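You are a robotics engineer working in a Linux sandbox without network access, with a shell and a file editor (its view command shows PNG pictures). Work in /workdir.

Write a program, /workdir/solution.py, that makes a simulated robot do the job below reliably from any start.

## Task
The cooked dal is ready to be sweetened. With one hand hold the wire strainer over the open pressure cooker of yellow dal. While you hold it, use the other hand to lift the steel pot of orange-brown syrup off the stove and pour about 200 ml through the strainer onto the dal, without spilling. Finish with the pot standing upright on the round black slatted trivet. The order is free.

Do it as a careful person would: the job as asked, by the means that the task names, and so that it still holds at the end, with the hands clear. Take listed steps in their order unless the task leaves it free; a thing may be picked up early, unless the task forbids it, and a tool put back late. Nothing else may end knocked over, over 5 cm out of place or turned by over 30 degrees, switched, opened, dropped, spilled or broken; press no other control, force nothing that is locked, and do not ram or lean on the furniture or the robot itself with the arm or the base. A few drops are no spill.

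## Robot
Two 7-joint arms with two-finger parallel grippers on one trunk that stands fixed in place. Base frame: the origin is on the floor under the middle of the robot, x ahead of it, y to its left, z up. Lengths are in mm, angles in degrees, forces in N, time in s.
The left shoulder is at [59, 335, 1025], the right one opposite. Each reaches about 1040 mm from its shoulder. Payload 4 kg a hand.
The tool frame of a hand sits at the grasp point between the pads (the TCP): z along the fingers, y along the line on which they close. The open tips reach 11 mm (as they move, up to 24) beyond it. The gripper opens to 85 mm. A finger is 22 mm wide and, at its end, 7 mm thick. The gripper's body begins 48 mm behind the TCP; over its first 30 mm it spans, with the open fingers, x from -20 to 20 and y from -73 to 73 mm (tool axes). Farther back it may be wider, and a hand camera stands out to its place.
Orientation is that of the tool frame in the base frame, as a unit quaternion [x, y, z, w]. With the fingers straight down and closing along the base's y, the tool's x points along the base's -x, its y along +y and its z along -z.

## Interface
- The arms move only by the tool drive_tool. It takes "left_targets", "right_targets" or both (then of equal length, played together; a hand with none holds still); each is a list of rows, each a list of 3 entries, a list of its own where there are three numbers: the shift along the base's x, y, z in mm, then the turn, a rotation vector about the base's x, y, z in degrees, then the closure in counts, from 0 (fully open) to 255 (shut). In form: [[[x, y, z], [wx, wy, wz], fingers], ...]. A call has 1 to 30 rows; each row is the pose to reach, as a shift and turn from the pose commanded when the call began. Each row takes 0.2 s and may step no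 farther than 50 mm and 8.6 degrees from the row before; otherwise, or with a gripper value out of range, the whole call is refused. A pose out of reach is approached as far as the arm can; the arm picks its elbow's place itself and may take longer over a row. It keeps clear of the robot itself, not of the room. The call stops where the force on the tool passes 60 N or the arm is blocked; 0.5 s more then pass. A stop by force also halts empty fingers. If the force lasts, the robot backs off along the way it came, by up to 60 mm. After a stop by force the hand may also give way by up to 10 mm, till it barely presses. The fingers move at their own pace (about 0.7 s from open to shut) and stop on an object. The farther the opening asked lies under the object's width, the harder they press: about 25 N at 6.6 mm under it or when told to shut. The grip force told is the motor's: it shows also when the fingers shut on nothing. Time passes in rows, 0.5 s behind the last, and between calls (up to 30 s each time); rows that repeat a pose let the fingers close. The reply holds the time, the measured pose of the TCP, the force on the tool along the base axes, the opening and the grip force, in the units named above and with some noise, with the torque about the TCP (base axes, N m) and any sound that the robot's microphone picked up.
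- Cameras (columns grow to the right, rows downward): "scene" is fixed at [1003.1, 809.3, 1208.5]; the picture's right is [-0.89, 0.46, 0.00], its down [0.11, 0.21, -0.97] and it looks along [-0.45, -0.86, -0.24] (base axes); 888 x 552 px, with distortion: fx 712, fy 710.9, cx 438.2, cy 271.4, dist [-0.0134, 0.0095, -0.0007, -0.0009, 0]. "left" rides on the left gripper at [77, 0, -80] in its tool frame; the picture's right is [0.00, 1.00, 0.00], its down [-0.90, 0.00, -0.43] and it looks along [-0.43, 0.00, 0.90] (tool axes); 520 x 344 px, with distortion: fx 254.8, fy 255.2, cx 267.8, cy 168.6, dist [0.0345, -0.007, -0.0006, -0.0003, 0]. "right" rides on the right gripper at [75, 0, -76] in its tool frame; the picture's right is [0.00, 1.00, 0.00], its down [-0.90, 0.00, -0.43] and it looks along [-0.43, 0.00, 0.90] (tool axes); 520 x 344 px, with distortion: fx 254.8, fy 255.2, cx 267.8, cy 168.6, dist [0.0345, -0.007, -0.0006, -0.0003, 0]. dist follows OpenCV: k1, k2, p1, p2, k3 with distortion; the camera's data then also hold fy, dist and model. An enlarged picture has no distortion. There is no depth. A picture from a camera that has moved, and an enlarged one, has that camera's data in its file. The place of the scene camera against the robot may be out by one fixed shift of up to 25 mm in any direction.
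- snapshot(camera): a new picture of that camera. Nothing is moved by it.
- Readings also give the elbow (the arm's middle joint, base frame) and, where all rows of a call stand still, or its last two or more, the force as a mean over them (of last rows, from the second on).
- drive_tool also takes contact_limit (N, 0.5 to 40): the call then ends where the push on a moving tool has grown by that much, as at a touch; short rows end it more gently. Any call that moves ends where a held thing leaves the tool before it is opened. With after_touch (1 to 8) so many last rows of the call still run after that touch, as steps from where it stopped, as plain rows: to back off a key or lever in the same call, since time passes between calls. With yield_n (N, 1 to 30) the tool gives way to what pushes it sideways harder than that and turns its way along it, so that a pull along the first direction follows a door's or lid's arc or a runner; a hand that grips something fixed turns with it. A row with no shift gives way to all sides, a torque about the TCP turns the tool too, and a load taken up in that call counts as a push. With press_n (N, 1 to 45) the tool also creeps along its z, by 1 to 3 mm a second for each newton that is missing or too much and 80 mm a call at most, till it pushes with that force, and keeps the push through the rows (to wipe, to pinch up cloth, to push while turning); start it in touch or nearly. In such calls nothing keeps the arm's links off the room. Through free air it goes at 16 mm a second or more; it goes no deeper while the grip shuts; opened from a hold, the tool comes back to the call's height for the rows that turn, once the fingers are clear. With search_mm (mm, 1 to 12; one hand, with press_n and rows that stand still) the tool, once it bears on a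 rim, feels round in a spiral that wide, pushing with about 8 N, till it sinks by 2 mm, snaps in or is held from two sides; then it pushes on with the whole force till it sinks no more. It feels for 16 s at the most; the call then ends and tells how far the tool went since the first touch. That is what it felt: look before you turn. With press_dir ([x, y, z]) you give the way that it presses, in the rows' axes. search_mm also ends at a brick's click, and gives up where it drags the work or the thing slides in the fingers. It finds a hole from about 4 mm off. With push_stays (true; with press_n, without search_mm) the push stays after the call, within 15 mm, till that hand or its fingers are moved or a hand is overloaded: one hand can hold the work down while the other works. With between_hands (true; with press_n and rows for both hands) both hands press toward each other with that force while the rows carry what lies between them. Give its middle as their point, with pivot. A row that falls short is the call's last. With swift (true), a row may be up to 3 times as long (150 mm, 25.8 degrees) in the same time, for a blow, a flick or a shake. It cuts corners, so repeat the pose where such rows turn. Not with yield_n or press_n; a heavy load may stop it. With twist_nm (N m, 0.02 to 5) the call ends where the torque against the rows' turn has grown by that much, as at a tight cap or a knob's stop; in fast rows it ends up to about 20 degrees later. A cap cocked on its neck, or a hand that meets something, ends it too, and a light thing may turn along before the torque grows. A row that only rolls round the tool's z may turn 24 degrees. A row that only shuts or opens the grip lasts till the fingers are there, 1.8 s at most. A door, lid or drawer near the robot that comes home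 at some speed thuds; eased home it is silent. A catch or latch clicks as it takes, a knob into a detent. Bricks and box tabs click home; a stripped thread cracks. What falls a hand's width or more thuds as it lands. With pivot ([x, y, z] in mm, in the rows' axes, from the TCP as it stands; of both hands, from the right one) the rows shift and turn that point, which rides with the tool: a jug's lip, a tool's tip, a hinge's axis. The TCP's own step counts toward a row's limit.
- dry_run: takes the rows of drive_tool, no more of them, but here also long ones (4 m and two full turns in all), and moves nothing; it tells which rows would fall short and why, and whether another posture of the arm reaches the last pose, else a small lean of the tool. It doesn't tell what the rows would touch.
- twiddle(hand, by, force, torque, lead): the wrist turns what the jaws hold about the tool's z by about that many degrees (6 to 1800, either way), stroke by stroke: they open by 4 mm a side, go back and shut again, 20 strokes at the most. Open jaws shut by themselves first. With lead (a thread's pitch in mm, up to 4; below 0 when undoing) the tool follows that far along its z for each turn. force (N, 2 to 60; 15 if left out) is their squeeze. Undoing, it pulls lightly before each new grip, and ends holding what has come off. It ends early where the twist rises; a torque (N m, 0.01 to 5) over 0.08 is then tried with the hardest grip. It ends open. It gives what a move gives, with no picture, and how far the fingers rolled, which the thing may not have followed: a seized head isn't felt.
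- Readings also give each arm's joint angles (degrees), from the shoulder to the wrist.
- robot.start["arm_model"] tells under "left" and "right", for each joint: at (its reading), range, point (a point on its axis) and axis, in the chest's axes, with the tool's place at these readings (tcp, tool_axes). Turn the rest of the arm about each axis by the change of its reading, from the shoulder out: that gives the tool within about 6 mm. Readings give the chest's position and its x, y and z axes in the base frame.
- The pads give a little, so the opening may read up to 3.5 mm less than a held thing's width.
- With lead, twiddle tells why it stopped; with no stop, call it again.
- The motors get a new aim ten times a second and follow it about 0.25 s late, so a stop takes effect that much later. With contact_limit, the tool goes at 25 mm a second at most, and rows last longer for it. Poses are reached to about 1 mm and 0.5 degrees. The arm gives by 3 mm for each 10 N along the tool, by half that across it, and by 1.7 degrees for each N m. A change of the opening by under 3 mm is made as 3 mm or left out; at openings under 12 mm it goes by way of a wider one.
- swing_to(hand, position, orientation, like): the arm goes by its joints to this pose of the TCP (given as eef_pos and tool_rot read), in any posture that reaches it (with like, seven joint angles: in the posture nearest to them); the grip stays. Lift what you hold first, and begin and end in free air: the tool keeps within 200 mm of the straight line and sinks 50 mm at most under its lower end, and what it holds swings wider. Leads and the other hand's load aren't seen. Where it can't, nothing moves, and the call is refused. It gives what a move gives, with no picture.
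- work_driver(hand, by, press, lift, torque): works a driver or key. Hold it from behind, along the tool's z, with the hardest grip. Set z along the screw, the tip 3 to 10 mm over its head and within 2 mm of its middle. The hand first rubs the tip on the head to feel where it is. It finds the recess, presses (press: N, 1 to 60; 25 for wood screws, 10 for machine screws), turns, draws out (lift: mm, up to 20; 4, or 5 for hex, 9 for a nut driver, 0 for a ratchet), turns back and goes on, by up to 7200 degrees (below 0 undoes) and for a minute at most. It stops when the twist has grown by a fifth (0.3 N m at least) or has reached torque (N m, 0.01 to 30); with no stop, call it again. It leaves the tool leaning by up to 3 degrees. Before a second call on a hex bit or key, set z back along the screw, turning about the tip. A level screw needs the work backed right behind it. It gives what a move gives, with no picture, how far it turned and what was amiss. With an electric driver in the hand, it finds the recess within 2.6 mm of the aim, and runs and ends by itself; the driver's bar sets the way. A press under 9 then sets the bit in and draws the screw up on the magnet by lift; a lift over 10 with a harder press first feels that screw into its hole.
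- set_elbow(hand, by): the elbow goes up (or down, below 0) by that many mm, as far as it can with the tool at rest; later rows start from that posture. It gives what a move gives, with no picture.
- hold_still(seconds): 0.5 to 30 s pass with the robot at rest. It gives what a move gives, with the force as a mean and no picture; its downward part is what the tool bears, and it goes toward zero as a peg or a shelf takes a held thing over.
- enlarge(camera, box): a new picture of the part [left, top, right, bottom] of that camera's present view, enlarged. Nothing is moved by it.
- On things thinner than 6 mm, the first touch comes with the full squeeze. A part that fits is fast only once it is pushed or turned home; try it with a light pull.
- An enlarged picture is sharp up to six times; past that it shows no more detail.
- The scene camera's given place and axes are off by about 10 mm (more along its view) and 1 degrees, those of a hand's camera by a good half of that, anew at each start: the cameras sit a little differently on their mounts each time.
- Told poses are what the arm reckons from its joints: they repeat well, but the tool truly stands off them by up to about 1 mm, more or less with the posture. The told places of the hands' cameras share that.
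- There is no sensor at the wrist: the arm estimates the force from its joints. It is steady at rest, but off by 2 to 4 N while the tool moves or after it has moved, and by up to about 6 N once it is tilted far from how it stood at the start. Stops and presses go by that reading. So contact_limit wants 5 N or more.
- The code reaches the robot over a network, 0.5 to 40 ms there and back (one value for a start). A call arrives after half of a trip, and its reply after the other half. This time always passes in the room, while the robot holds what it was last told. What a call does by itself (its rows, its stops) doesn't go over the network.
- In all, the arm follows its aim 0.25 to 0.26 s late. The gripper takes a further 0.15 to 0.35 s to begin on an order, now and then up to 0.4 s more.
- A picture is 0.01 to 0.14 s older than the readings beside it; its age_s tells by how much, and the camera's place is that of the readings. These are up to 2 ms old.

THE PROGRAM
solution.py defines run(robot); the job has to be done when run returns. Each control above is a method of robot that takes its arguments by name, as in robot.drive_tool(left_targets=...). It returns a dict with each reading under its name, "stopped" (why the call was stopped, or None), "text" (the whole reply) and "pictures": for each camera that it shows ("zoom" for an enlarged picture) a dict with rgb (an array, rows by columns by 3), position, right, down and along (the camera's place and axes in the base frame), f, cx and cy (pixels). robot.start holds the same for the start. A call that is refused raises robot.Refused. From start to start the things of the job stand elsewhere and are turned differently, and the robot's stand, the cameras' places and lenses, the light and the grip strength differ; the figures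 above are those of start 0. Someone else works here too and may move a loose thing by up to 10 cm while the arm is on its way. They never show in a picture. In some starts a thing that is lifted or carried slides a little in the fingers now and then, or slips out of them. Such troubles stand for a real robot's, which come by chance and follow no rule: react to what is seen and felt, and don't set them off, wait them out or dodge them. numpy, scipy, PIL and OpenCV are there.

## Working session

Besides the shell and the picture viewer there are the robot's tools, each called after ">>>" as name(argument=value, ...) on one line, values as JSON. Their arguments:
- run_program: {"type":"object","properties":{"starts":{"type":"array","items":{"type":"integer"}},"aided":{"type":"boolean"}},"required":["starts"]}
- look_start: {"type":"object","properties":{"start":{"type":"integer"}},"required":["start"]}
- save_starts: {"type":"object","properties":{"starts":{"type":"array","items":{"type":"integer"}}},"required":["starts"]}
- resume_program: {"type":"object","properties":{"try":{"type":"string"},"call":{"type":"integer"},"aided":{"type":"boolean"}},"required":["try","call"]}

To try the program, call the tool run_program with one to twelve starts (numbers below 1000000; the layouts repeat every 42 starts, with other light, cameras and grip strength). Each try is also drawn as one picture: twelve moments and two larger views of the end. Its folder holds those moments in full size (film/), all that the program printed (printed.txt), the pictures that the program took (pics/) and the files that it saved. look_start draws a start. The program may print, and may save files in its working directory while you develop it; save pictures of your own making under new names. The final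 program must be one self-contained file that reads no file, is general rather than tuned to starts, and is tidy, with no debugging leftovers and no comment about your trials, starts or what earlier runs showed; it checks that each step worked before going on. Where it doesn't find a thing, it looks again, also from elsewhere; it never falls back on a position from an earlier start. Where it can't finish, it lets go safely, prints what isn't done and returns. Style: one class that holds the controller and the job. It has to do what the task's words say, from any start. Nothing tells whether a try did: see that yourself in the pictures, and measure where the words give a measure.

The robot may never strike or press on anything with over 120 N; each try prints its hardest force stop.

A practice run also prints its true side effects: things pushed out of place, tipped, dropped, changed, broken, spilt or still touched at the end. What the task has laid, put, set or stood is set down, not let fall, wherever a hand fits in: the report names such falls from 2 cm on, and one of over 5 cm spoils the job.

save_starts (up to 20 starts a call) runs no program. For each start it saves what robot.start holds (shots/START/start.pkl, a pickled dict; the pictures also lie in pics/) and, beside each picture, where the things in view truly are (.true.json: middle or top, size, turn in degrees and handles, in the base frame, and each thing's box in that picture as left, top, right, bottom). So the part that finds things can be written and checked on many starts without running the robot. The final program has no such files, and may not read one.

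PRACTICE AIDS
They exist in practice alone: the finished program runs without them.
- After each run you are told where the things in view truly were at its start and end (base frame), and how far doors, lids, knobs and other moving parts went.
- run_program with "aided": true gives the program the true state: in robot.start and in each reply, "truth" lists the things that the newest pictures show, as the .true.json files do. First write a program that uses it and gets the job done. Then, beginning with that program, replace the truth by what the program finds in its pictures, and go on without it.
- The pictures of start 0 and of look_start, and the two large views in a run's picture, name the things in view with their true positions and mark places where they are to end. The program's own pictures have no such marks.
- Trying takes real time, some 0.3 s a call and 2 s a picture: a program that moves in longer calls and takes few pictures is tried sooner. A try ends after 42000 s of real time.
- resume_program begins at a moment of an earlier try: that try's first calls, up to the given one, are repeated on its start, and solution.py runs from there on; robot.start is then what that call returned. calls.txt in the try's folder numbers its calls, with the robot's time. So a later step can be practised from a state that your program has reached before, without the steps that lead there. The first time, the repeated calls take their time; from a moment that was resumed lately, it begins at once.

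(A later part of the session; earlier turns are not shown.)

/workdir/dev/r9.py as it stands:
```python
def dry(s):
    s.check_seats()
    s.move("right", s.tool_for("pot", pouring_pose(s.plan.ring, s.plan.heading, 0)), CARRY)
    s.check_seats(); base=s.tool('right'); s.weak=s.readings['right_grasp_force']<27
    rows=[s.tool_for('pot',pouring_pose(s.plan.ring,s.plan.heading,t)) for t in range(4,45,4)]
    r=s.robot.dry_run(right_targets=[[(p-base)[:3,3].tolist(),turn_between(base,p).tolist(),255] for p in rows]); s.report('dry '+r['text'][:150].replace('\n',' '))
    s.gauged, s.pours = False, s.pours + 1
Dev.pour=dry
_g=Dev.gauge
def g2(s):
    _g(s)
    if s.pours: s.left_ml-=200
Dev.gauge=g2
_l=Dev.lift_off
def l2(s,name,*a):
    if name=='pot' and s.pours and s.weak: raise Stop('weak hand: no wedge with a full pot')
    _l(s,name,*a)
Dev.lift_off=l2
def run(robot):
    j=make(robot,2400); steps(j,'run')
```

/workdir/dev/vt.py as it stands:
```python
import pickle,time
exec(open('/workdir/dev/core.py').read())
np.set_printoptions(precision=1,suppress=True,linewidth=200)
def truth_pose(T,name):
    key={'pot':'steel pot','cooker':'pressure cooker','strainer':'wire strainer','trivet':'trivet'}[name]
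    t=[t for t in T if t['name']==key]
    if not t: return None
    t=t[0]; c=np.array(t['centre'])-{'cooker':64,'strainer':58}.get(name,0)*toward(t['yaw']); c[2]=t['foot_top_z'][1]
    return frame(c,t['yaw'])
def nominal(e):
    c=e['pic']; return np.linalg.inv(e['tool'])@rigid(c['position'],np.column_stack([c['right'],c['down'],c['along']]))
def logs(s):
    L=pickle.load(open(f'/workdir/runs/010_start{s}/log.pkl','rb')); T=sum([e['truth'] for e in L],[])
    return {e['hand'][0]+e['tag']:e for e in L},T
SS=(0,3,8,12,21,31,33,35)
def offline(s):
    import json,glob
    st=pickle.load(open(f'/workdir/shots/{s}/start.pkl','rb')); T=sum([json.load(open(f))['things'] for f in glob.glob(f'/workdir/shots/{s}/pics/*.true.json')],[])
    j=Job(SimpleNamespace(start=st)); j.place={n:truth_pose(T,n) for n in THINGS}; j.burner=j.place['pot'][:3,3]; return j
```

```bash
cd /workdir && ls dev && wc -l dev/head.py dev/job.py dev/hooks.py dev/r9.py dev/mock.py && cat dev/job.py
```

```text
a1.py
a2.py
a3.py
a4.py
base.py
c0.png
c12.png
c21.png
c3.png
c31.png
c33.png
c35.png
c8.png
cam.py
collect.py
core.py
core_v1.py
core_v2.py
e1.py
e2.py
e3.py
e4.py
e5.py
e6.py
e7.py
ed.py
g1.py
g2.py
g3.py
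g4.py
g5.py
geo.py
head.py
head_v3.py
hooks.py
ik1.py
job.py
job_v3.py
k1.py
k2.py
k3.py
kin.py
l1.py
m0.png
m1.png
m2.png
m3.png
mk.py
mock.py
mont.py
o.png
o2.png
p1.py
p2.py
part_const.py
part_geo.py
part_see.py
pp.py
r1.py
r2.py
r3.py
r4.py
r5.py
r6.py
r7.py
r8.py
r9.py
raw.py
s1.py
s2.py
s3.py
s4.py
s5.py
show.py
t1.py
t2.py
t3.py
t4.py
t5.py
tab.py
tq.py
tr.sh
vt.py
  480 dev/head.py
  811 dev/job.py
   82 dev/hooks.py
   20 dev/r9.py
  105 dev/mock.py
 1498 total
class Job:
    """Drives the robot through the job. A step that goes wrong raises RuntimeError."""

    def __init__(self, robot):
        self.robot, self.readings = robot, robot.start
        self.closure = {"left": OPEN, "right": OPEN}
        self.arm, self.mount = {}, {}
        for hand in self.closure:
            model, camera = robot.start["arm_model"][hand], robot.start["pictures"][hand]
            joints = np.array(model["point"])
            self.arm[hand] = SimpleNamespace(
                shoulder=joints[1] + robot.start["chest position"], upper=norm(joints[3] - joints[1]),
                fore=norm(joints[5] - joints[3]), hand=norm(model["tcp"] - joints[5]),
                sense=-np.sign(np.dot(model["axis"][6], model["tool_axes"][2])))
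            axes = np.column_stack([camera["right"], camera["down"], camera["along"]])
            self.mount[hand] = inv(self.tool(hand)) @ rigid(camera["position"], axes)
        self.hand_of = {"strainer": "left", "trivet": "left", "pot": "right", "cooker": "right"}
        self.worktop = USUAL_WORKTOP
        self.place = {}  # where each thing was last seen standing
        self.held = {}  # the pose in its tool's frame of each thing in a hand
        self.grip = {}  # how each thing was last taken
        self.disturbed = set()  # things that have to be found anew before they are taken
        self.strainer_home = self.burner = self.plan = None
        self.full_ml = self.left_ml = 0.0
        self.pours = 0
        self.gauged = self.strainer_at_home = True
        self.pot_on_trivet = False

    # The arms

    def tool(self, hand):
        return rigid(self.readings[f"{hand}_eef_pos"], Rotation.from_quat(self.readings[f"{hand}_tool_rot"]).as_matrix())

    def has_pot(self, hand):
        return "pot" in self.held and self.hand_of["pot"] == hand

    def pot_is_clamped(self):
        return "pot" in self.held and self.grip["pot"].ajar == OPEN

    def outreach(self, hand, tool):
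        """The way from the shoulder to the wrist."""
        return backed(tool, self.arm[hand].hand)[:3, 3] - self.arm[hand].shoulder

    def elbow(self, hand, tool):
        """The highest place that the elbow can have."""
        arm, out = self.arm[hand], self.outreach(hand, tool)
        along = np.clip((arm.upper ** 2 - arm.fore ** 2 + out @ out) / (2 * norm(out)), -arm.upper, arm.upper)
        upward = unit(np.cross(np.cross(out, UP), out))
        return arm.shoulder + along * unit(out) + np.sqrt(arm.upper ** 2 - along ** 2) * upward

    def forearm(self, hand, tool):
        return self.arm[hand].shoulder + self.outreach(hand, tool) - self.elbow(hand, tool)

    def twist(self, hand, tool):
        """Roughly the last joint's angle for a hand that points downward."""
        return wrap(camera_bearing(tool) - bearing(self.outreach(hand, tool)))

    def ease(self, hand, tool, downward=True):
        """How far a pose is from the arm's limits and from a straight wrist, roughly in mm."""
        out, bend = self.outreach(hand, tool), angle_between(self.forearm(hand, tool), tool[:3, 2])
        twist = abs(self.twist(hand, tool)) if downward else 0.0
        return min(715 - norm(out), norm(out[:2]) - 260, 3 * (bend - 12), 3 * (112 - bend), 3 * (160 - twist))

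    def within_reach(self, hand, tool, near=300.0, far=690.0):
        """The pose shifted level, if need be, so that the wrist is neither too near nor too far."""
        out = self.outreach(hand, tool)
        flat = out * (1, 1, 0)
        wanted = np.clip(norm(flat), near, np.sqrt(max(far ** 2 - out[2] ** 2, near ** 2)))
        return shifted(tool, unit(flat) * wanted - flat)

    def unbent(self, hand, tool):
        """The pose with the fingers swung toward the forearm's line if the wrist would bend too far."""
        forearm = self.forearm(hand, tool)
        excess = max(angle_between(forearm, tool[:3, 2]) - 110, 0)
        return rigid(tool[:3, 3], rotation(excess * unit(np.cross(tool[:3, 2], forearm) + 1e-9)) @ tool[:3, :3])

    def limb(self, hand, tool):
        """Spheres that cover a hand and its forearm."""
        elbow, forearm = self.elbow(hand, tool), self.forearm(hand, tool)
        return np.vstack([placed(tool, HAND), *([*(elbow + t * forearm), 55] for t in (0, 0.25, 0.5, 0.75))])

    def cooker_gap(self, spheres):
        points, cooker = spheres[:, :3], self.place["cooker"]
        gaps = [drum_gap(points, cooker[:3, 3], COOKER_RADIUS), box_gap(apply(inv(cooker), points), *COOKER_HANDLES)]
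        return np.min(np.min(gaps, axis=0) - spheres[:, 3])

    def room_gap(self, spheres):
        """The least gap between spheres and the cooker, the stove or the worktop."""
        gaps = np.minimum(spheres[:, 2] - self.worktop, box_gap(spheres[:, :3], *(self.burner + STOVE_BOX)))
        return min(np.min(gaps - spheres[:, 3]), self.cooker_gap(spheres))

    def path_to(self, hand, goal):
        """Closely spaced poses to the goal; the hand turns the way round that its last joint allows."""
        start = self.tool(hand)
        ends = [self.outreach(hand, pose) for pose in (start, goal)]
        yaw = wrap(camera_bearing(goal) - camera_bearing(start))
        twist = self.arm[hand].sense * self.readings[f"{hand}_joint angles"][6]
        twist += yaw - wrap(bearing(ends[1]) - bearing(ends[0]))
        if abs(twist) > 190 and not self.has_pot(hand):
            yaw -= 360 * np.sign(twist)
        rest = turn_between(start, frame(yaw=-yaw) @ goal)
        near, far = min(280, *(norm(out[:2]) for out in ends)), max(690, *(norm(out) for out in ends))
        return [self.within_reach(hand, rigid(start[:3, 3] + t * (goal - start)[:3, 3],
                                              rotation(t * yaw * UP) @ rotation(t * rest) @ start[:3, :3]), near, far)
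                for t in np.linspace(0, 1, 41)]

    def drive(self, hand, poses, touch=None):
        """Plays poses, one a row. Tells whether it was ended by the touch (N) that was asked for."""
        base = self.tool(hand)
        limit = {"contact_limit": touch} if touch else {}
        for first in range(0, len(poses), 30):
            rows = [[(pose - base)[:3, 3].tolist(), turn_between(base, pose).tolist(), self.closure[hand]]
                    for pose in poses[first:first + 30]]
            self.readings = self.robot.drive_tool(**{f"{hand}_targets": rows}, **limit)
            self.check_loads()
            if self.readings["stopped"]:
                if touch:
                    return True
                raise RuntimeError(f"the {hand} arm was {self.readings['stopped']}")
            base = poses[first + len(rows) - 1]
        return False

    def raise_elbow(self, hand, allowed=25.0):
        """Keeps the arm in the posture that the planning reckons with."""
        sag = self.elbow(hand, self.tool(hand))[2] - self.readings[f"{hand}_elbow"][2]
        if sag > allowed:
            self.readings = self.robot.set_elbow(hand=hand, by=float(sag + 15))

    def move(self, hand, goal, pace=BRISK, slack=5.0):
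        for _ in range(3):
            self.drive(hand, paced(self.path_to(hand, goal), pace))
            if distance(self.tool(hand), goal) < slack and norm(turn_between(self.tool(hand), goal)) < 0.4 * slack:
                return
        raise RuntimeError(f"the {hand} arm cannot get to {np.round(goal[:3, 3])}")

    def pass_by(self, hand, goal, pace=BRISK):
        """Moves to a way point, or as near to it as the arm can come."""
        if self.has_pot(hand):
            self.move(hand, self.within_reach(hand, goal, 240.0, 712.0), pace, 8.0)
            return
        try:
            self.move(hand, self.within_reach(hand, self.unbent(hand, goal), 200.0, 712.0), pace, 30.0)
        finally:
            self.raise_elbow(hand)

    def lift_to(self, hand, height, pace=BRISK):
        lift = height - self.tool(hand)[2, 3]
        if lift > 5:
            self.pass_by(hand, shifted(self.tool(hand), lift * UP), pace)

    def feel_toward(self, hand, goal, pace, force, slack):
        """Moves till the goal or a touch, twice if the touch comes early; tells whether it got near."""
        for _ in range(2):
            self.drive(hand, paced(self.path_to(hand, goal), pace), touch=force)
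            if distance(self.tool(hand), goal) < slack:
                return True
        return False

    def set_fingers(self, hand, *closures):
        self.closure[hand] = closures[-1]
        rows = [[[0, 0, 0], [0, 0, 0], closure] for closure in closures]
        self.readings = self.robot.drive_tool(**{f"{hand}_targets": rows})

    def wait(self, seconds):
        self.readings = self.robot.hold_still(seconds=seconds)
        self.check_loads()

    def opening(self, name):
        return self.readings[f"{self.hand_of[name]}_gripper_width"]

    def check_loads(self):
        for name in list(self.held):
            if self.opening(name) < 6.0:
                self.place[name] = self.pose_of(name)
                del self.held[name]
                raise RuntimeError(f"the {name} slipped out of the fingers")

    def parking(self, hand, twist):
        shoulder = self.arm[hand].shoulder
        side = 15 * np.sign(shoulder[1])
        return frame(shoulder * (1, 1, 0) + 400 * toward(side) + (self.worktop + 330) * UP, side + twist, roll=180)

    def swing_to(self, hand, goal, posture):
        self.readings = self.robot.swing_to(hand=hand, position=goal[:3, 3].tolist(), like=posture,
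                                            orientation=Rotation.from_matrix(goal[:3, :3]).as_quat().tolist())
        if self.readings["stopped"]:
            raise RuntimeError(f"the {hand} arm was {self.readings['stopped']}")

    def cock_wrist(self):
        """Levels the parked right hand by bending its wrist back, the one way in which it can pour.

        For a pot that stands far away the elbow is set inward, which eases the shoulder's load.
        """
        shoulder = self.arm["right"].shoulder
        inward = np.interp(norm(self.place["pot"][:3, 3] - shoulder), (850, 940), (-15, 38))
        goal = rigid(shoulder * (1, 1, 0) + (720, 0, self.worktop + 340), clamp_grip().tool[:3, :3])
        self.swing_to("right", goal, [inward, 35, 1.4 * inward, 110, 0, -50, 90])

    def rise(self, hand):
        """Takes an empty hand straight up, over everything on the worktop, opens it and unwinds the arm."""
        self.lift_to(hand, self.worktop + 290)
        if self.closure[hand] != OPEN:
            self.set_fingers(hand, OPEN)
        angles = self.readings[f"{hand}_joint angles"]
        if angles[5] < 0 or abs(angles[2]) > 90:
            parking, tool = self.parking(hand, 0), self.tool(hand)
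            self.pass_by(hand, rigid(parking[:3, 3] + 270 * tool[:3, 2] * (1, 1, 0), tool[:3, :3]))
            self.swing_to(hand, parking, [-15, 12, 0, 77, 0, 90, 0])

    def stand_back(self, hand):
        """Takes a hand, with what it holds, out of the other's way."""
        if self.has_pot(hand):
            aside = self.plan.staging if self.pot_is_clamped() else frame(self.burner, self.heading_of("pot"))
            self.carry_over("pot", aside, self.burner[2] + POT_LIFT)
        elif hand == "left" and "strainer" in self.held:
            self.carry_over("strainer", self.strainer_home, self.ring_place(0)[2] + STRAINER_LIFT)
        else:
            self.rise(hand)
            self.travel(hand, self.parking(hand, np.clip(self.twist(hand, self.tool(hand)), -90, 90)))

    def travel(self, hand, goal, pace=BRISK):
        """Moves to a way point unless the hand is there already."""
        if distance(self.tool(hand), goal) > 6 or norm(turn_between(self.tool(hand), goal)) > 2:
            self.pass_by(hand, goal, pace)

    def carry_over(self, name, pose, height):
        """Levels a thing, lifts it to a height and carries it to above a pose."""
        hand, here = self.hand_of[name], self.pose_of(name)
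        if height > here[2, 3] + 8:
            self.pass_by(hand, self.tool_for(name, frame((*here[:2, 3], height), self.heading_of(name))), CARRY)
        goal = self.tool_for(name, shifted(pose, (height - pose[2, 3]) * UP))
        if name == "pot" and self.pot_is_clamped() and distance(self.tool(hand), goal) > 250:
            for stop in self.path_to(hand, goal)[20::20]:
                self.pass_by(hand, stop, CARRY)
                self.raise_elbow(hand, 5.0)
        self.travel(hand, goal, CARRY)

    # Looking

    def look(self, hand, at=None, radius=None):
        """A picture from a hand; with a place and a radius, an enlarged one of that part."""
        if at is None:
            return make_view(self.robot.snapshot(camera=hand)["pictures"][hand], self.tool(hand))
        whole = make_view(self.robot.start["pictures"][hand], self.tool(hand))
        camera, size = whole.tool @ self.mount[hand], np.array(whole.grey.shape[::-1])
        pixels = project(whole, camera, at + arc(radius)[:, :3])
        half = size * min(np.max(np.ptp(pixels, axis=0) / size), 1.0) / 2
        middle = np.clip((pixels.min(axis=0) + pixels.max(axis=0)) / 2, half, size - half)
        box = [int(value) for value in (*(middle - half), *(middle + half))]
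        return make_view(self.robot.enlarge(camera=hand, box=box)["pictures"]["zoom"], whole.tool)

    def vantage(self, hand, target, side, dip, away, roll, pan=0.0):
        """A tool pose from which the camera has the target in view, above the fingers."""
        sight = frame(target, bearing(target - self.arm[hand].shoulder) + side, dip, roll) @ frame((-away, 0, 0))
        on_sight = frame(yaw=pan, pitch=10) @ frame(yaw=-90, roll=-90) @ inv(self.mount[hand])
        for _ in range(5):
            tool = sight @ on_sight
            position = sight[:3, 3] + (self.within_reach(hand, tool, near=330.0) - tool)[:3, 3]
            sight = rigid(position, swing(sight[:3, 0], target - position) @ sight[:3, :3])
        return self.within_reach(hand, sight @ on_sight, near=330.0)

    def search(self, hand, *names):
        """Looks over the worktop from one place after another till the things are found."""
        side, missing = np.sign(self.arm[hand].shoulder[1]), set(names)
        lookouts = [(560, 230, 0), (880, 0, 180), (540, 0, 0), (540, 450, 0), (520, -200, 0), (800, 300, 100)]
        if hand == "left":
< truncated lines 358-578 >
...lf.worktop + 290)
        self.closure[hand] = grip.ajar
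        self.pass_by(hand, shifted(ready, max(self.worktop + 290 - ready[2, 3], 20) * UP))
        self.move(hand, ready, CARRY, 12.0)
        if not self.stands_still(self.look(hand), hand, name):
            raise RuntimeError(f"the {name} is no longer where it was")
        goal, self.grip[name] = grip_for()
        self.move(hand, backed(goal, 45), GENTLE)
        if self.feel_toward(hand, goal, GENTLE, 9, 5) and self.stands_still(self.look(hand), hand, name):
            self.set_fingers(hand, (grip.ajar + 2 * grip.near) // 3, grip.near, SHUT, SHUT)
            if abs(self.opening(name) - grip.width) < 6:
                self.held[name] = inv(self.grip[name].tool)
                return
        self.let_go(name)
        raise RuntimeError(f"the {name} was not between the fingers")

    def lift_off(self, name, *shifts):
        """Lifts a thing a little; if it does not follow the fingers, it is set down again."""
        hand = self.hand_of[name]
        path = [shifted(self.tool(hand), by) for by in (0 * UP, *shifts)]
        self.drive(hand, paced(path, LIFTING))
        if not self.sits_well(name) or self.tipping(name) > 6:
            self.drive(hand, paced(path[::-1], LIFTING), touch=15)
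            self.held[name] = inv(self.grip[name].tool)
            self.let_go(name)
            raise RuntimeError(f"the {name} did not follow the fingers")

    def let_go(self, name):
        hand, grip = self.hand_of[name], self.grip[name]
        if name in self.held:
            self.place[name] = self.pose_of(name)
            del self.held[name]
        if self.closure[hand] != grip.ajar:
            self.set_fingers(hand, grip.near, (grip.ajar + 2 * grip.near) // 3, grip.ajar, grip.ajar)
        self.pass_by(hand, backed(self.tool(hand), STAND_OFF), GENTLE)

    def lower_onto(self, name, pose, press, slack):
        """Lowers a thing till it stands at a pose; tells whether nothing stopped it sooner."""
        hand = self.hand_of[name]
        self.move(hand, self.tool_for(name, shifted(pose, 12 * UP)), GENTLE)
        return self.feel_toward(hand, self.tool_for(name, shifted(pose, -press * UP)), CREEP, 7, press + slack)

    # The steps of the job

    def survey(self):
        self.stand_back("left")
        self.search("right", "cooker", "pot")
        self.gauge()
        self.full_ml, self.burner = self.left_ml, self.place["pot"][:3, 3]
        self.find("cooker")
        self.stand_back("right")
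        self.search("left", "strainer", "trivet")
        self.calibrate("strainer")
        self.worktop = self.place["strainer"][2, 3] - STRAINER_HEIGHT
        self.find("trivet")
        self.strainer_home = self.place["strainer"]

    def find_anew(self, name):
        """Finds a thing again, with the other hand out of the way, if it may have been moved."""
        if name in self.disturbed:
            self.stand_back(OTHER[self.hand_of[name]])
            self.find(name)
            if name == "strainer" or self.place[name][2, 3] > self.burner[2] - 30:
                self.calibrate(name)

    def take_strainer(self):
        self.find_anew("strainer")
        self.take("strainer", self.grip_for_strainer)
        self.strainer_at_home = False
        self.lift_off("strainer", 25 * UP)

    def rest_strainer(self):
        """Sets down a strainer that hangs in the fingers, drawing it along so that it comes level."""
        self.held["strainer"] = inv(self.grip["strainer"].tool)
        self.stand_back("left")
        home = self.tool_for("strainer", self.strainer_home)
        self.pass_by("left", shifted(home, 90 * UP - 60 * self.strainer_home[:3, 0]), CARRY)
        self.feel_toward("left", home, GENTLE, 12, 5)
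        self.let_go("strainer")

    def require_strainer(self):
        if not self.sits_well("strainer"):
            self.rest_strainer()
            raise RuntimeError("the strainer has turned in the fingers")

    def clamp_pot(self):
        self.find_anew("pot")
        self.stand_back("right")
        self.cock_wrist()
        self.plan_pour()
        tool, grip = self.clamp_for_pot()
        ready = backed(tool, STAND_OFF)
        self.make_way(self.tool("right"), shifted(ready, 110 * UP), ready, tool, self.plan.staging @ grip.tool)
        self.require_strainer()
        self.take("pot", self.clamp_for_pot)
        self.lift_off("pot", 25 * UP)

    def check_cooker(self):
        """Looks past the strainer whether the cooker is where it was last seen."""
        view, before = self.look("left"), self.place["cooker"]
        if not self.stands_still(view, "left", "cooker", 0.42):
            seen = detect(view, self.mount["left"], "cooker", before[:3, 3], 200)
            if seen is None:
                raise RuntimeError("cannot see the cooker under the strainer")
            if distance(seen, before) > 9:
                self.place["cooker"] = seen
                raise RuntimeError("the cooker is no longer where it was")

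    def line_up(self):
        """Brings the strainer into the cooker's mouth, with the pot waiting beside it."""
        self.plan_pour()
        self.make_way(self.tool("right"), self.tool_for("pot", self.plan.staging))
        self.stand_back("right")
        if not self.sits_well("pot"):
            self.return_pot()
            raise RuntimeError("the pot sits too loosely for pouring")
        self.require_strainer()
        self.pass_by("left", self.strainer_over_cooker(STRAINER_LIFT), CARRY)
        self.require_strainer()
        self.check_cooker()
        self.move("left", self.strainer_over_cooker(), CARRY)

    def check_seats(self):
        """Measures both grips, and brings the strainer back under the lip if it has slid."""
        self.check_seat("pot")
        self.check_seat("strainer")
        if norm(self.pose_of("strainer")[:3, 3] - self.plan.ring) > 8:
            self.move("left", self.strainer_over_cooker(), GENTLE)

    def tilt_pot(self, end, pace):
        start = tilt_of(self.pose_of("pot"))
        tilts = np.linspace(start, end, int(abs(end - start) / 2) + 2)[1:]
        path = [self.tool_for("pot", pouring_pose(self.plan.ring, self.plan.heading, tilt)) for tilt in tilts]
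        self.drive("right", paced([self.tool("right")] + path, pace))

    def pour(self):
        """Tilts the pot slowly till it can hold no more than is to stay in it, and lets that run off."""
        onset = tilt_for_volume(self.left_ml + 50)
        steepest = tilt_for_volume(self.full_ml - WANTED_ML - CLINGING_ML)
        self.check_seats()
        self.move("right", self.tool_for("pot", pouring_pose(self.plan.ring, self.plan.heading, 0)), CARRY)
        try:
            self.tilt_pot(onset, TIPPING)
            self.check_seats()
            self.gauged, self.pours = False, self.pours + 1
            self.tilt_pot(steepest - 3, POURING)
            self.check_seat("pot")
            self.tilt_pot(steepest, POURING)
            self.wait(RUN_OFF_S)
        finally:
            if "pot" in self.held:
                self.tilt_pot(0, TIPPING)
                self.wait(DRIP_S)
                self.stand_back("right")

    def return_strainer(self):
        """Lays the strainer where it was first seen, and looks whether it lies there."""
        self.stand_back("right")
        if "strainer" not in self.held:
            self.take_strainer()
        self.sits_well("strainer")
        self.stand_back("left")
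        self.require_strainer()
        self.pass_by("left", self.tool_for("strainer", shifted(self.strainer_home, 40 * UP)), CARRY)
        self.require_strainer()
        if not self.lower_onto("strainer", self.strainer_home, 0.0, 10):
            raise RuntimeError("something is in the strainer's place")
        self.let_go("strainer")
        self.find("strainer")
        if distance(self.place["strainer"], self.strainer_home) > 30 or tilt_of(self.place["strainer"]) > 8:
            raise RuntimeError("the strainer does not lie as it did")
        self.strainer_at_home = True

    def return_pot(self):
        """Stands the pot on the burner again."""
        hand = self.hand_of["pot"]
        if "strainer" not in self.held:
            self.stand_back(OTHER[hand])
        self.sits_well("pot")
        self.place["pot"] = frame(self.burner + 12 * unit((self.arm[hand].shoulder - self.burner) * (1, 1, 0)))
        heading = bearing(self.clamp_for_pot()[0][:3, 2]) if self.pot_is_clamped() else self.heading_of("pot")
        spot = frame(self.place["pot"][:3, 3], heading)
        self.carry_over("pot", spot, self.burner[2] + POT_LIFT)
        self.sits_well("pot")
        if not self.lower_onto("pot", spot, 5, 6):
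            raise RuntimeError("something is in the pot's way on the burner")
        self.let_go("pot")
        self.place["pot"] = spot
        self.rise(hand)

    def pinch_pot(self):
        """Takes the pot by its rim with the hand that has less far to reach, here and at the trivet."""
        self.find_anew("pot")
        ends = np.array([self.place[name][:2, 3] for name in ("pot", "trivet")])
        hand = min(self.arm, key=lambda hand: norm(ends - self.arm[hand].shoulder[:2], axis=1).max())
        self.hand_of["pot"] = hand
        self.stand_back(OTHER[hand])
        self.take("pot", lambda: self.rim_for_pot(hand))
        inward = toward(bearing(-self.outreach(hand, self.tool(hand))))
        self.lift_off("pot", 14 * UP, 26 * UP + 15 * inward)

    def watch_trivet(self, spot):
        """Aims the free hand's camera at the trivet, from a side that the pot and its arm leave free."""
        carrier, centre = self.hand_of["pot"], self.place["trivet"][:3, 3]
        hand, down = OTHER[carrier], self.tool_for("pot", spot)
        way = self.way_of(carrier, self.held["pot"], self.tool(carrier), shifted(down, 170 * UP), down)
        sense = np.sign(self.arm[carrier].shoulder[1])

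        def merit(tool):
            eye = (tool @ self.mount[hand])[:3, 3]
            sight = np.array([[*(centre + t * (eye - centre)), 30] for t in np.linspace(0.2, 1, 9)])
            return min(spheres_gap(self.limb(hand, tool), way) - 50, spheres_gap(sight, self.limb(carrier, down)),
                       self.ease(hand, tool) + 15, 40)

        outward = bearing(centre - self.arm[hand].shoulder)
        tools = [self.vantage(hand, centre, sense * side - outward, dip, away, 0)
                 for (dip, away), side in product(((44, 480), (35, 600), (28, 700)), (70, 85, 55, 100))]
        self.rise(hand)
        self.pass_by(hand, max(tools, key=merit))

    def trivet_in_place(self, least):
        """Whether the watching camera shows the trivet where it was last seen."""
        hand = OTHER[self.hand_of["pot"]]
        return self.stands_still(self.look(hand, self.place["trivet"][:3, 3], 150), hand, "trivet", least)

    def follow_trivet(self):
        """Finds a trivet that has been moved, with the pot held out of the way."""
        self.stand_back(self.hand_of["pot"])
        self.hand_of["trivet"] = OTHER[self.hand_of["pot"]]
        self.find("trivet")
        self.stand_back(self.hand_of["trivet"])

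    def set_pot_down(self):
        hand = self.hand_of["pot"]
        spot = self.spot_on_trivet(hand, inv(self.held["pot"]))[0]
        self.watch_trivet(spot)
        if self.trivet_in_place(0.5):
            self.sits_well("pot")
            self.carry_over("pot", spot, self.burner[2] + 25)
            self.sits_well("pot")
            self.move(hand, self.tool_for("pot", shifted(spot, 45 * UP)), CARRY)
            self.sits_well("pot")
            if self.trivet_in_place(0.3) and self.lower_onto("pot", spot, 7, 6):
                self.let_go("pot")
                self.rise(hand)
                return
        self.follow_trivet()
        raise RuntimeError("the trivet is no longer where it was")

    def check_pot_on_trivet(self):
        """Looks whether the pot stands level over the trivet's middle and at the trivet's height."""
        hand, centre = OTHER[self.hand_of["pot"]], self.place["trivet"][:3, 3]
        view = self.look(hand, centre + 40 * UP, 150)
        pose, grade = refit(view, self.mount[hand], "pot", frame(self.place["pot"][:3, 3]), outline_of("pot"),
                            (8, 8, 8, 3, 3, 0), (14, 7, 3, 2))
        off = pose[:3, 3] - centre - POT_HEIGHT * UP
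        if grade < 0.5 or tilt_of(pose) > 5 or norm(off[:2]) > 35 or abs(off[2]) > 10:
            raise RuntimeError("the pot does not stand well on the trivet")
        self.pot_on_trivet = True

    def poured_ml(self):
        return self.full_ml - self.left_ml

    def sweeten(self):
        """Pours, and tops up if the level shows that too little has run."""
        if self.strainer_home is None:
            self.survey()
        while True:
            if not self.gauged:
                self.clear_hands()
                self.gauge()
            if self.poured_ml() > WANTED_ML - SHORT_ML or self.pours == POURS:
                return
            if "strainer" not in self.held:
                self.take_strainer()
            if "pot" not in self.held:
                self.clamp_pot()
            self.line_up()
            self.pour()

    def clear_hands(self):
        if not self.strainer_at_home:
            self.return_strainer()
        if self.pot_is_clamped():
            self.return_pot()

    def put_away(self):
        self.clear_hands()
        if "pot" not in self.held:
            self.pinch_pot()
        self.set_pot_down()
        self.check_pot_on_trivet()

    def put_down(self, name):
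        """Lowers a thing onto whatever is under it, and lets go."""
        hand = self.hand_of[name]
        self.feel_toward(hand, shifted(self.tool(hand), (self.worktop - self.tool(hand)[2, 3]) * UP), GENTLE, 7, 1)
        self.let_go(name)
        self.rise(hand)

    def keep_trying(self, task, times):
        for _ in range(times):
            try:
                task()
                return True
            except (RuntimeError, self.robot.Refused) as trouble:
                print(f"Trouble: {trouble}.")
        return False

    def run(self):
        self.keep_trying(self.sweeten, TROUBLES)
        if self.strainer_home is not None:
            self.keep_trying(self.put_away, TROUBLES)
        if "pot" in self.held:
            self.keep_trying(self.return_pot, 1)
        for name in list(self.held):
            self.keep_trying(lambda: self.put_down(name), 1)
        for hand in self.arm:
            self.keep_trying(lambda: self.rise(hand), 1)
        print(f"Poured about {self.poured_ml():.0f} ml." if self.gauged else "The amount poured is not measured.")
        undone = {"pouring the syrup": self.gauged and self.poured_ml() <= WANTED_ML - SHORT_ML,
                  "putting the strainer back": not self.strainer_at_home,
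                  "standing the pot on the trivet": not self.pot_on_trivet}
        for step in filter(undone.get, undone):
            print(f"Not done: {step}.")
```

```bash
cd /workdir && sed -n 255,485p dev/job.py
```

```text
        on_sight = frame(yaw=pan, pitch=10) @ frame(yaw=-90, roll=-90) @ inv(self.mount[hand])
        for _ in range(5):
            tool = sight @ on_sight
            position = sight[:3, 3] + (self.within_reach(hand, tool, near=330.0) - tool)[:3, 3]
            sight = rigid(position, swing(sight[:3, 0], target - position) @ sight[:3, :3])
        return self.within_reach(hand, sight @ on_sight, near=330.0)

    def search(self, hand, *names):
        """Looks over the worktop from one place after another till the things are found."""
        side, missing = np.sign(self.arm[hand].shoulder[1]), set(names)
        lookouts = [(560, 230, 0), (880, 0, 180), (540, 0, 0), (540, 450, 0), (520, -200, 0), (800, 300, 100)]
        if hand == "left":
            lookouts.append(lookouts.pop(1))
        self.rise(hand)
        for x, y, height in lookouts:
            target = np.array([x, side * y, self.worktop + height])
            self.pass_by(hand, self.vantage(hand, target, 0, 50 if height else 80, 520 - height, 0))
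            view = self.look(hand)
            for name in sorted(missing):
                around = target * (1, 1, 0) + (self.worktop + THINGS[name].height) * UP
                pose = detect(view, self.mount[hand], name, around, 420)
                if pose is not None:
                    self.place[name] = pose
                    missing.remove(name)
            if not missing:
                return
        raise RuntimeError(f"cannot find the {' or the '.join(sorted(missing))}")

    def middle_of(self, name):
        return apply(self.place[name], (58 if name in ("strainer", "cooker") else 0, 0, 0))

    def find(self, name):
        """Takes a close look at a thing where it was last seen, and searches for it if it is gone."""
        hand = self.hand_of[name]
        self.rise(hand)
        for _ in range(2):
            around = self.middle_of(name)
            on_stove = name == "pot" and around[0] > self.burner[0] + STOVE_BOX[0, 0]
            around[2] = self.worktop + (POT_HEIGHT if name == "pot" and not on_stove else THINGS[name].height)
            self.pass_by(hand, self.vantage(hand, around, 0, 55 if on_stove else 80, 370, 0))
            pose = detect(self.look(hand), self.mount[hand], name, around, 200)
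            if pose is not None:
                self.place[name] = pose
                return
            self.search(hand, name)
        raise RuntimeError(f"cannot get a good look at the {name}")

    def stands_still(self, view, hand, name, least=0.5):
        """Whether a thing is where it was last seen; if so, its place is refined."""
        rocking = 5 if tilt_of(self.place[name]) > 5 else 0
        spread = (6, 6, 1, rocking, 0, 2 if THINGS[name].turns else 0)
        pose, grade = refit(view, self.mount[hand], name, self.place[name], outline_of(name), spread, (9, 5, 3, 2))
        if grade < least or distance(pose, self.place[name]) > 9:
            return False
        self.place[name] = without_roll(pose)
        return True

    def calibrate(self, name):
        """Fits a camera's mount and a thing's pose to views from several sides, and returns the views."""
        hand, seen = self.hand_of[name], []
        radius, sights = SIGHTS[name]
        for sight in sights:
            self.pass_by(hand, self.vantage(hand, self.middle_of(name), *sight))
            view = self.look(hand, self.middle_of(name), radius)
            pose = detect(view, self.mount[hand], name, self.place[name][:3, 3], 60)
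            if pose is not None:
                seen.append((view, pose))
        if len(seen) >= 3:
            views, poses = zip(*sorted(seen, key=lambda pair: tilt_of(pair[1])))
            start = rigid(np.mean(poses, axis=0)[:3, 3], poses[len(poses) // 2][:3, :3])
            spread = (20, 20, 20, 0.3, 0.3 + tilt_of(poses[-1]) / 2, 5 if THINGS[name].turns else 0)
            pose, mount, share = fit(views, self.mount[hand], start, outline_of(name), spread,
                                     mount_spread=(4, 4, 10, 0.6, 0.6, 0.6), reaches=(22, 12, 6, 3, 2, 2))
            if share > 0.6:
                self.place[name], self.mount[hand] = pose, mount
                self.disturbed.discard(name)
                return views
        self.disturbed.add(name)
        raise RuntimeError(f"cannot measure where the {name} is")

    def gauge(self):
        """Measures where the pot stands and how much syrup it holds."""
        views, mount = self.calibrate("pot"), self.mount[self.hand_of["pot"]]
        pots = [fit([view], mount, self.place["pot"], outline_of("pot"), (3, 3, 3, 0, 0, 0))[0] for view in views]
        level = syrup_level(views, mount, pots)
        if level is None:
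            raise RuntimeError("cannot see the syrup's level")
        self.left_ml, self.gauged = volume_under(level, 0.0), True

    def pose_of(self, name):
        return self.tool(self.hand_of[name]) @ self.held[name]

    def heading_of(self, name):
        return bearing(self.pose_of(name)[:3, 0])

    def tool_for(self, name, pose):
        return pose @ inv(self.held[name])

    def sits_well(self, name):
        """Measures how a thing sits in the fingers now; tells whether that is much as it was taken."""
        hand, grip = self.hand_of[name], self.grip[name]
        view, pivot = self.look(hand), grip.tool[:3, 3]
        guesses = [dipped(self.pose_of(name), pivot, dip) for dip in (0, 4, -4, 8, -8, 12, -12, 16, -16, 21, -21)]
        outline, spread, least = outline_of(name), (6, 6, 6, 5, 5, 0), 0.45
        if name == "strainer":
            outline, spread, least = HANDLE, (1.5, 0.7, 1, 1.5, 10, 1), 0.6
        elif self.pot_is_clamped():
            guesses = [dipped(view.tool @ inv(grip.tool), pivot, CLAMP_DROOP * (self.opening(name) - grip.width))]
            spread, least = (6, 6, 2, 1, 0.2, 0), 0.2
        best = None
        for guess in guesses:
            pose, grade = refit(view, self.mount[hand], name, guess, outline, spread, (7, 3, 2), pivot)
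            if grade > least:
                least, best = grade + 0.05, pose
            if grade > 0.82:
                break
        if best is None:
            return False
        self.held[name] = inv(view.tool) @ best
        return distance(inv(self.held[name]), grip.tool) < 10 and self.tipping(name) < grip.play

    def tipping(self, name):
        """The angle by which a thing has tipped in the fingers since it was taken."""
        return angle_between(self.grip[name].tool[2, :3], self.held[name][:3, 2])

    def check_seat(self, name):
        if not self.sits_well(name):
            raise RuntimeError(f"the {name} has turned in the fingers")

    # Planning

    def ring_place(self, offset):
        """A place for the strainer's ring over the cooker's mouth, off its middle toward the left arm."""
        cooker = self.place["cooker"][:3, 3]
        return cooker + offset * toward(bearing(self.arm["left"].shoulder - cooker)) + 27 * UP

    def plan_pour(self):
        """Where to hold the strainer and from which side to pour, with both arms at ease and apart."""
        grip, options = clamp_grip().tool, []
        steepest = tilt_for_volume(self.full_ml - WANTED_ML - CLINGING_ML)
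        for offset, heading in product((0, 15, 30), range(10, 101, 10)):
            ring = self.ring_place(offset)
            staging = frame((*(ring - (POT_RADIUS + 85) * toward(heading))[:2], self.burner[2] + POT_LIFT), heading)
            pots = [staging, pouring_pose(ring, heading, 0), pouring_pose(ring, heading, steepest)]
            right_ease = min(self.ease("right", pot @ grip, downward=False) for pot in pots)
            right = np.vstack([[*self.limb("right", pot @ grip), *placed(pot, BODIES["pot"])] for pot in pots[1:]])
            for handle in range(max(heading - 40, 40), min(heading + 80, 130) + 1, 10):
                left = self.tool_for("strainer", frame(ring, handle))
                margin = min(right_ease, self.ease("left", left), spheres_gap(self.limb("left", left), right))
                score = min(margin, 25) + 0.1 * margin - 0.2 * offset - 0.05 * abs(heading - handle)
                options.append((score, SimpleNamespace(ring=ring, handle=handle, heading=heading, staging=staging)))
        self.plan = max(options, key=lambda option: option[0])[1]

    def strainer_over_cooker(self, lift=0.0):
        return self.tool_for("strainer", frame(self.plan.ring + lift * UP, self.plan.handle))

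    def way_of(self, hand, seat, *tools):
        """Spheres that cover an arm and the pot in its hand on the way through some poses."""
        stops = [np.vstack([self.limb(hand, tool), placed(tool @ seat, BODIES["pot"])]) for tool in tools]
        return np.vstack([a + t * (b - a) for a, b in zip(stops, stops[1:]) for t in np.linspace(0, 1, 8)])

    def make_way(self, *tools):
        """Holds the strainer as near over the cooker as the way of the right arm and the pot allows."""
        way = self.way_of("right", inv(clamp_grip().tool), *tools)
        for aside in range(0, 701, 20):
            goal = self.within_reach("left", shifted(self.strainer_over_cooker(STRAINER_LIFT), (0, aside, 0)), 280.0, 705.0)
            strainer = placed(goal @ self.held["strainer"], BODIES["strainer"])
            if spheres_gap(self.limb("left", goal), way) > 70 and spheres_gap(strainer, way) > 35:
                break
        self.lift_to("left", goal[2, 3], CARRY)
        self.travel("left", goal, CARRY)

    def clamp_for_pot(self):
        """The clamp that comes from the front, between the burner's prongs and clear of the cooker."""
        grip = clamp_grip()

        def margin(tool):
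            return min(self.cooker_gap(placed(backed(tool, STAND_OFF), np.vstack([HAND, KNUCKLES]))), 20)

        tools = [frame(self.place["pot"][:3, 3], heading) @ grip.tool for heading in (6, 0, -6, 12, -12)]
        return max(tools, key=margin), grip

    def rim_for_pot(self, hand):
        """The firmest grip on the pot's rim that a hand can reach."""
        centre, options = self.place["pot"][:3, 3], []
        outward = bearing(centre - self.arm[hand].shoulder)
        for aside, slant in product((0, 25, -25, 50, -50, 75), RIM_SLANTS):
            grip = rim_grip(*slant)
            tool = frame(centre, outward + aside - bearing(-backed(grip.tool, self.arm[hand].hand)[:3, 3])) @ grip.tool
            margin = min(self.ease(hand, tool), self.ease(hand, backed(tool, STAND_OFF)), self.room_gap(placed(tool, HAND)),
                         self.spot_on_trivet(hand, grip.tool)[1])
            options.append((margin, tool, grip))
            if margin > 12:
                break
        return max(options, key=lambda option: option[0])[1:]

    def grip_for_strainer(self):
        """The most upright grip that has room here and gives the arm enough reach at the cooker."""
        def merit(lean):
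            grip = strainer_grip(lean).tool
            tools = [backed(self.place["strainer"] @ grip, by) for by in (0, STAND_OFF)]
            here = min(min(self.room_gap(placed(tool, HAND[1:])), self.ease("left", tool) + 25) for tool in tools)
            there = max(self.ease("left", frame(self.ring_place(15), handle) @ grip) for handle in range(60, 131, 10))
            return 10 * min(here, 10) + min(there, 35)

        grip = strainer_grip(max((0, 5, 10, 15, 20, 25, -5, -10, -15), key=merit))
        return self.place["strainer"] @ grip.tool, grip

    def spot_on_trivet(self, hand, grip):
        """The pot's pose on the trivet with its flange clear of the stove, and the hand's margin there."""
        centre = self.place["trivet"][:3, 3] + POT_HEIGHT * UP
        flange = arc(POT_RADIUS, spacing=8.0)[:, :4] * (1, 1, 1, 0)
        spots = [centre + offset * toward(a) for offset in (0, 4, 8, 12, 16, 20) for a in range(0, 360, 30)]
        spot = max(spots, key=lambda s: min(self.room_gap(placed(frame(s), flange)), 8) - 0.1 * norm(s - centre))
        straight = bearing(spot - self.arm[hand].shoulder) - bearing(-backed(grip, self.arm[hand].hand)[:3, 3])

        def margin(aside):
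            tool = frame(spot, straight + aside) @ grip
            gap = self.room_gap(placed(tool, HAND))
            return min(gap, self.ease(hand, tool), self.ease(hand, shifted(tool, 160 * UP)) + 30, 40)

        aside = max(range(-120, 121, 10), key=lambda aside: margin(aside) - 0.03 * abs(aside))
        return frame(spot, straight + aside), margin(aside)

    # Taking and leaving

    def take(self, name, grip_for):
        """Brings the open fingers round a thing, looking again on the way, and shuts them."""
        hand = self.hand_of[name]
        self.disturbed.add(name)
        goal, grip = grip_for()
```

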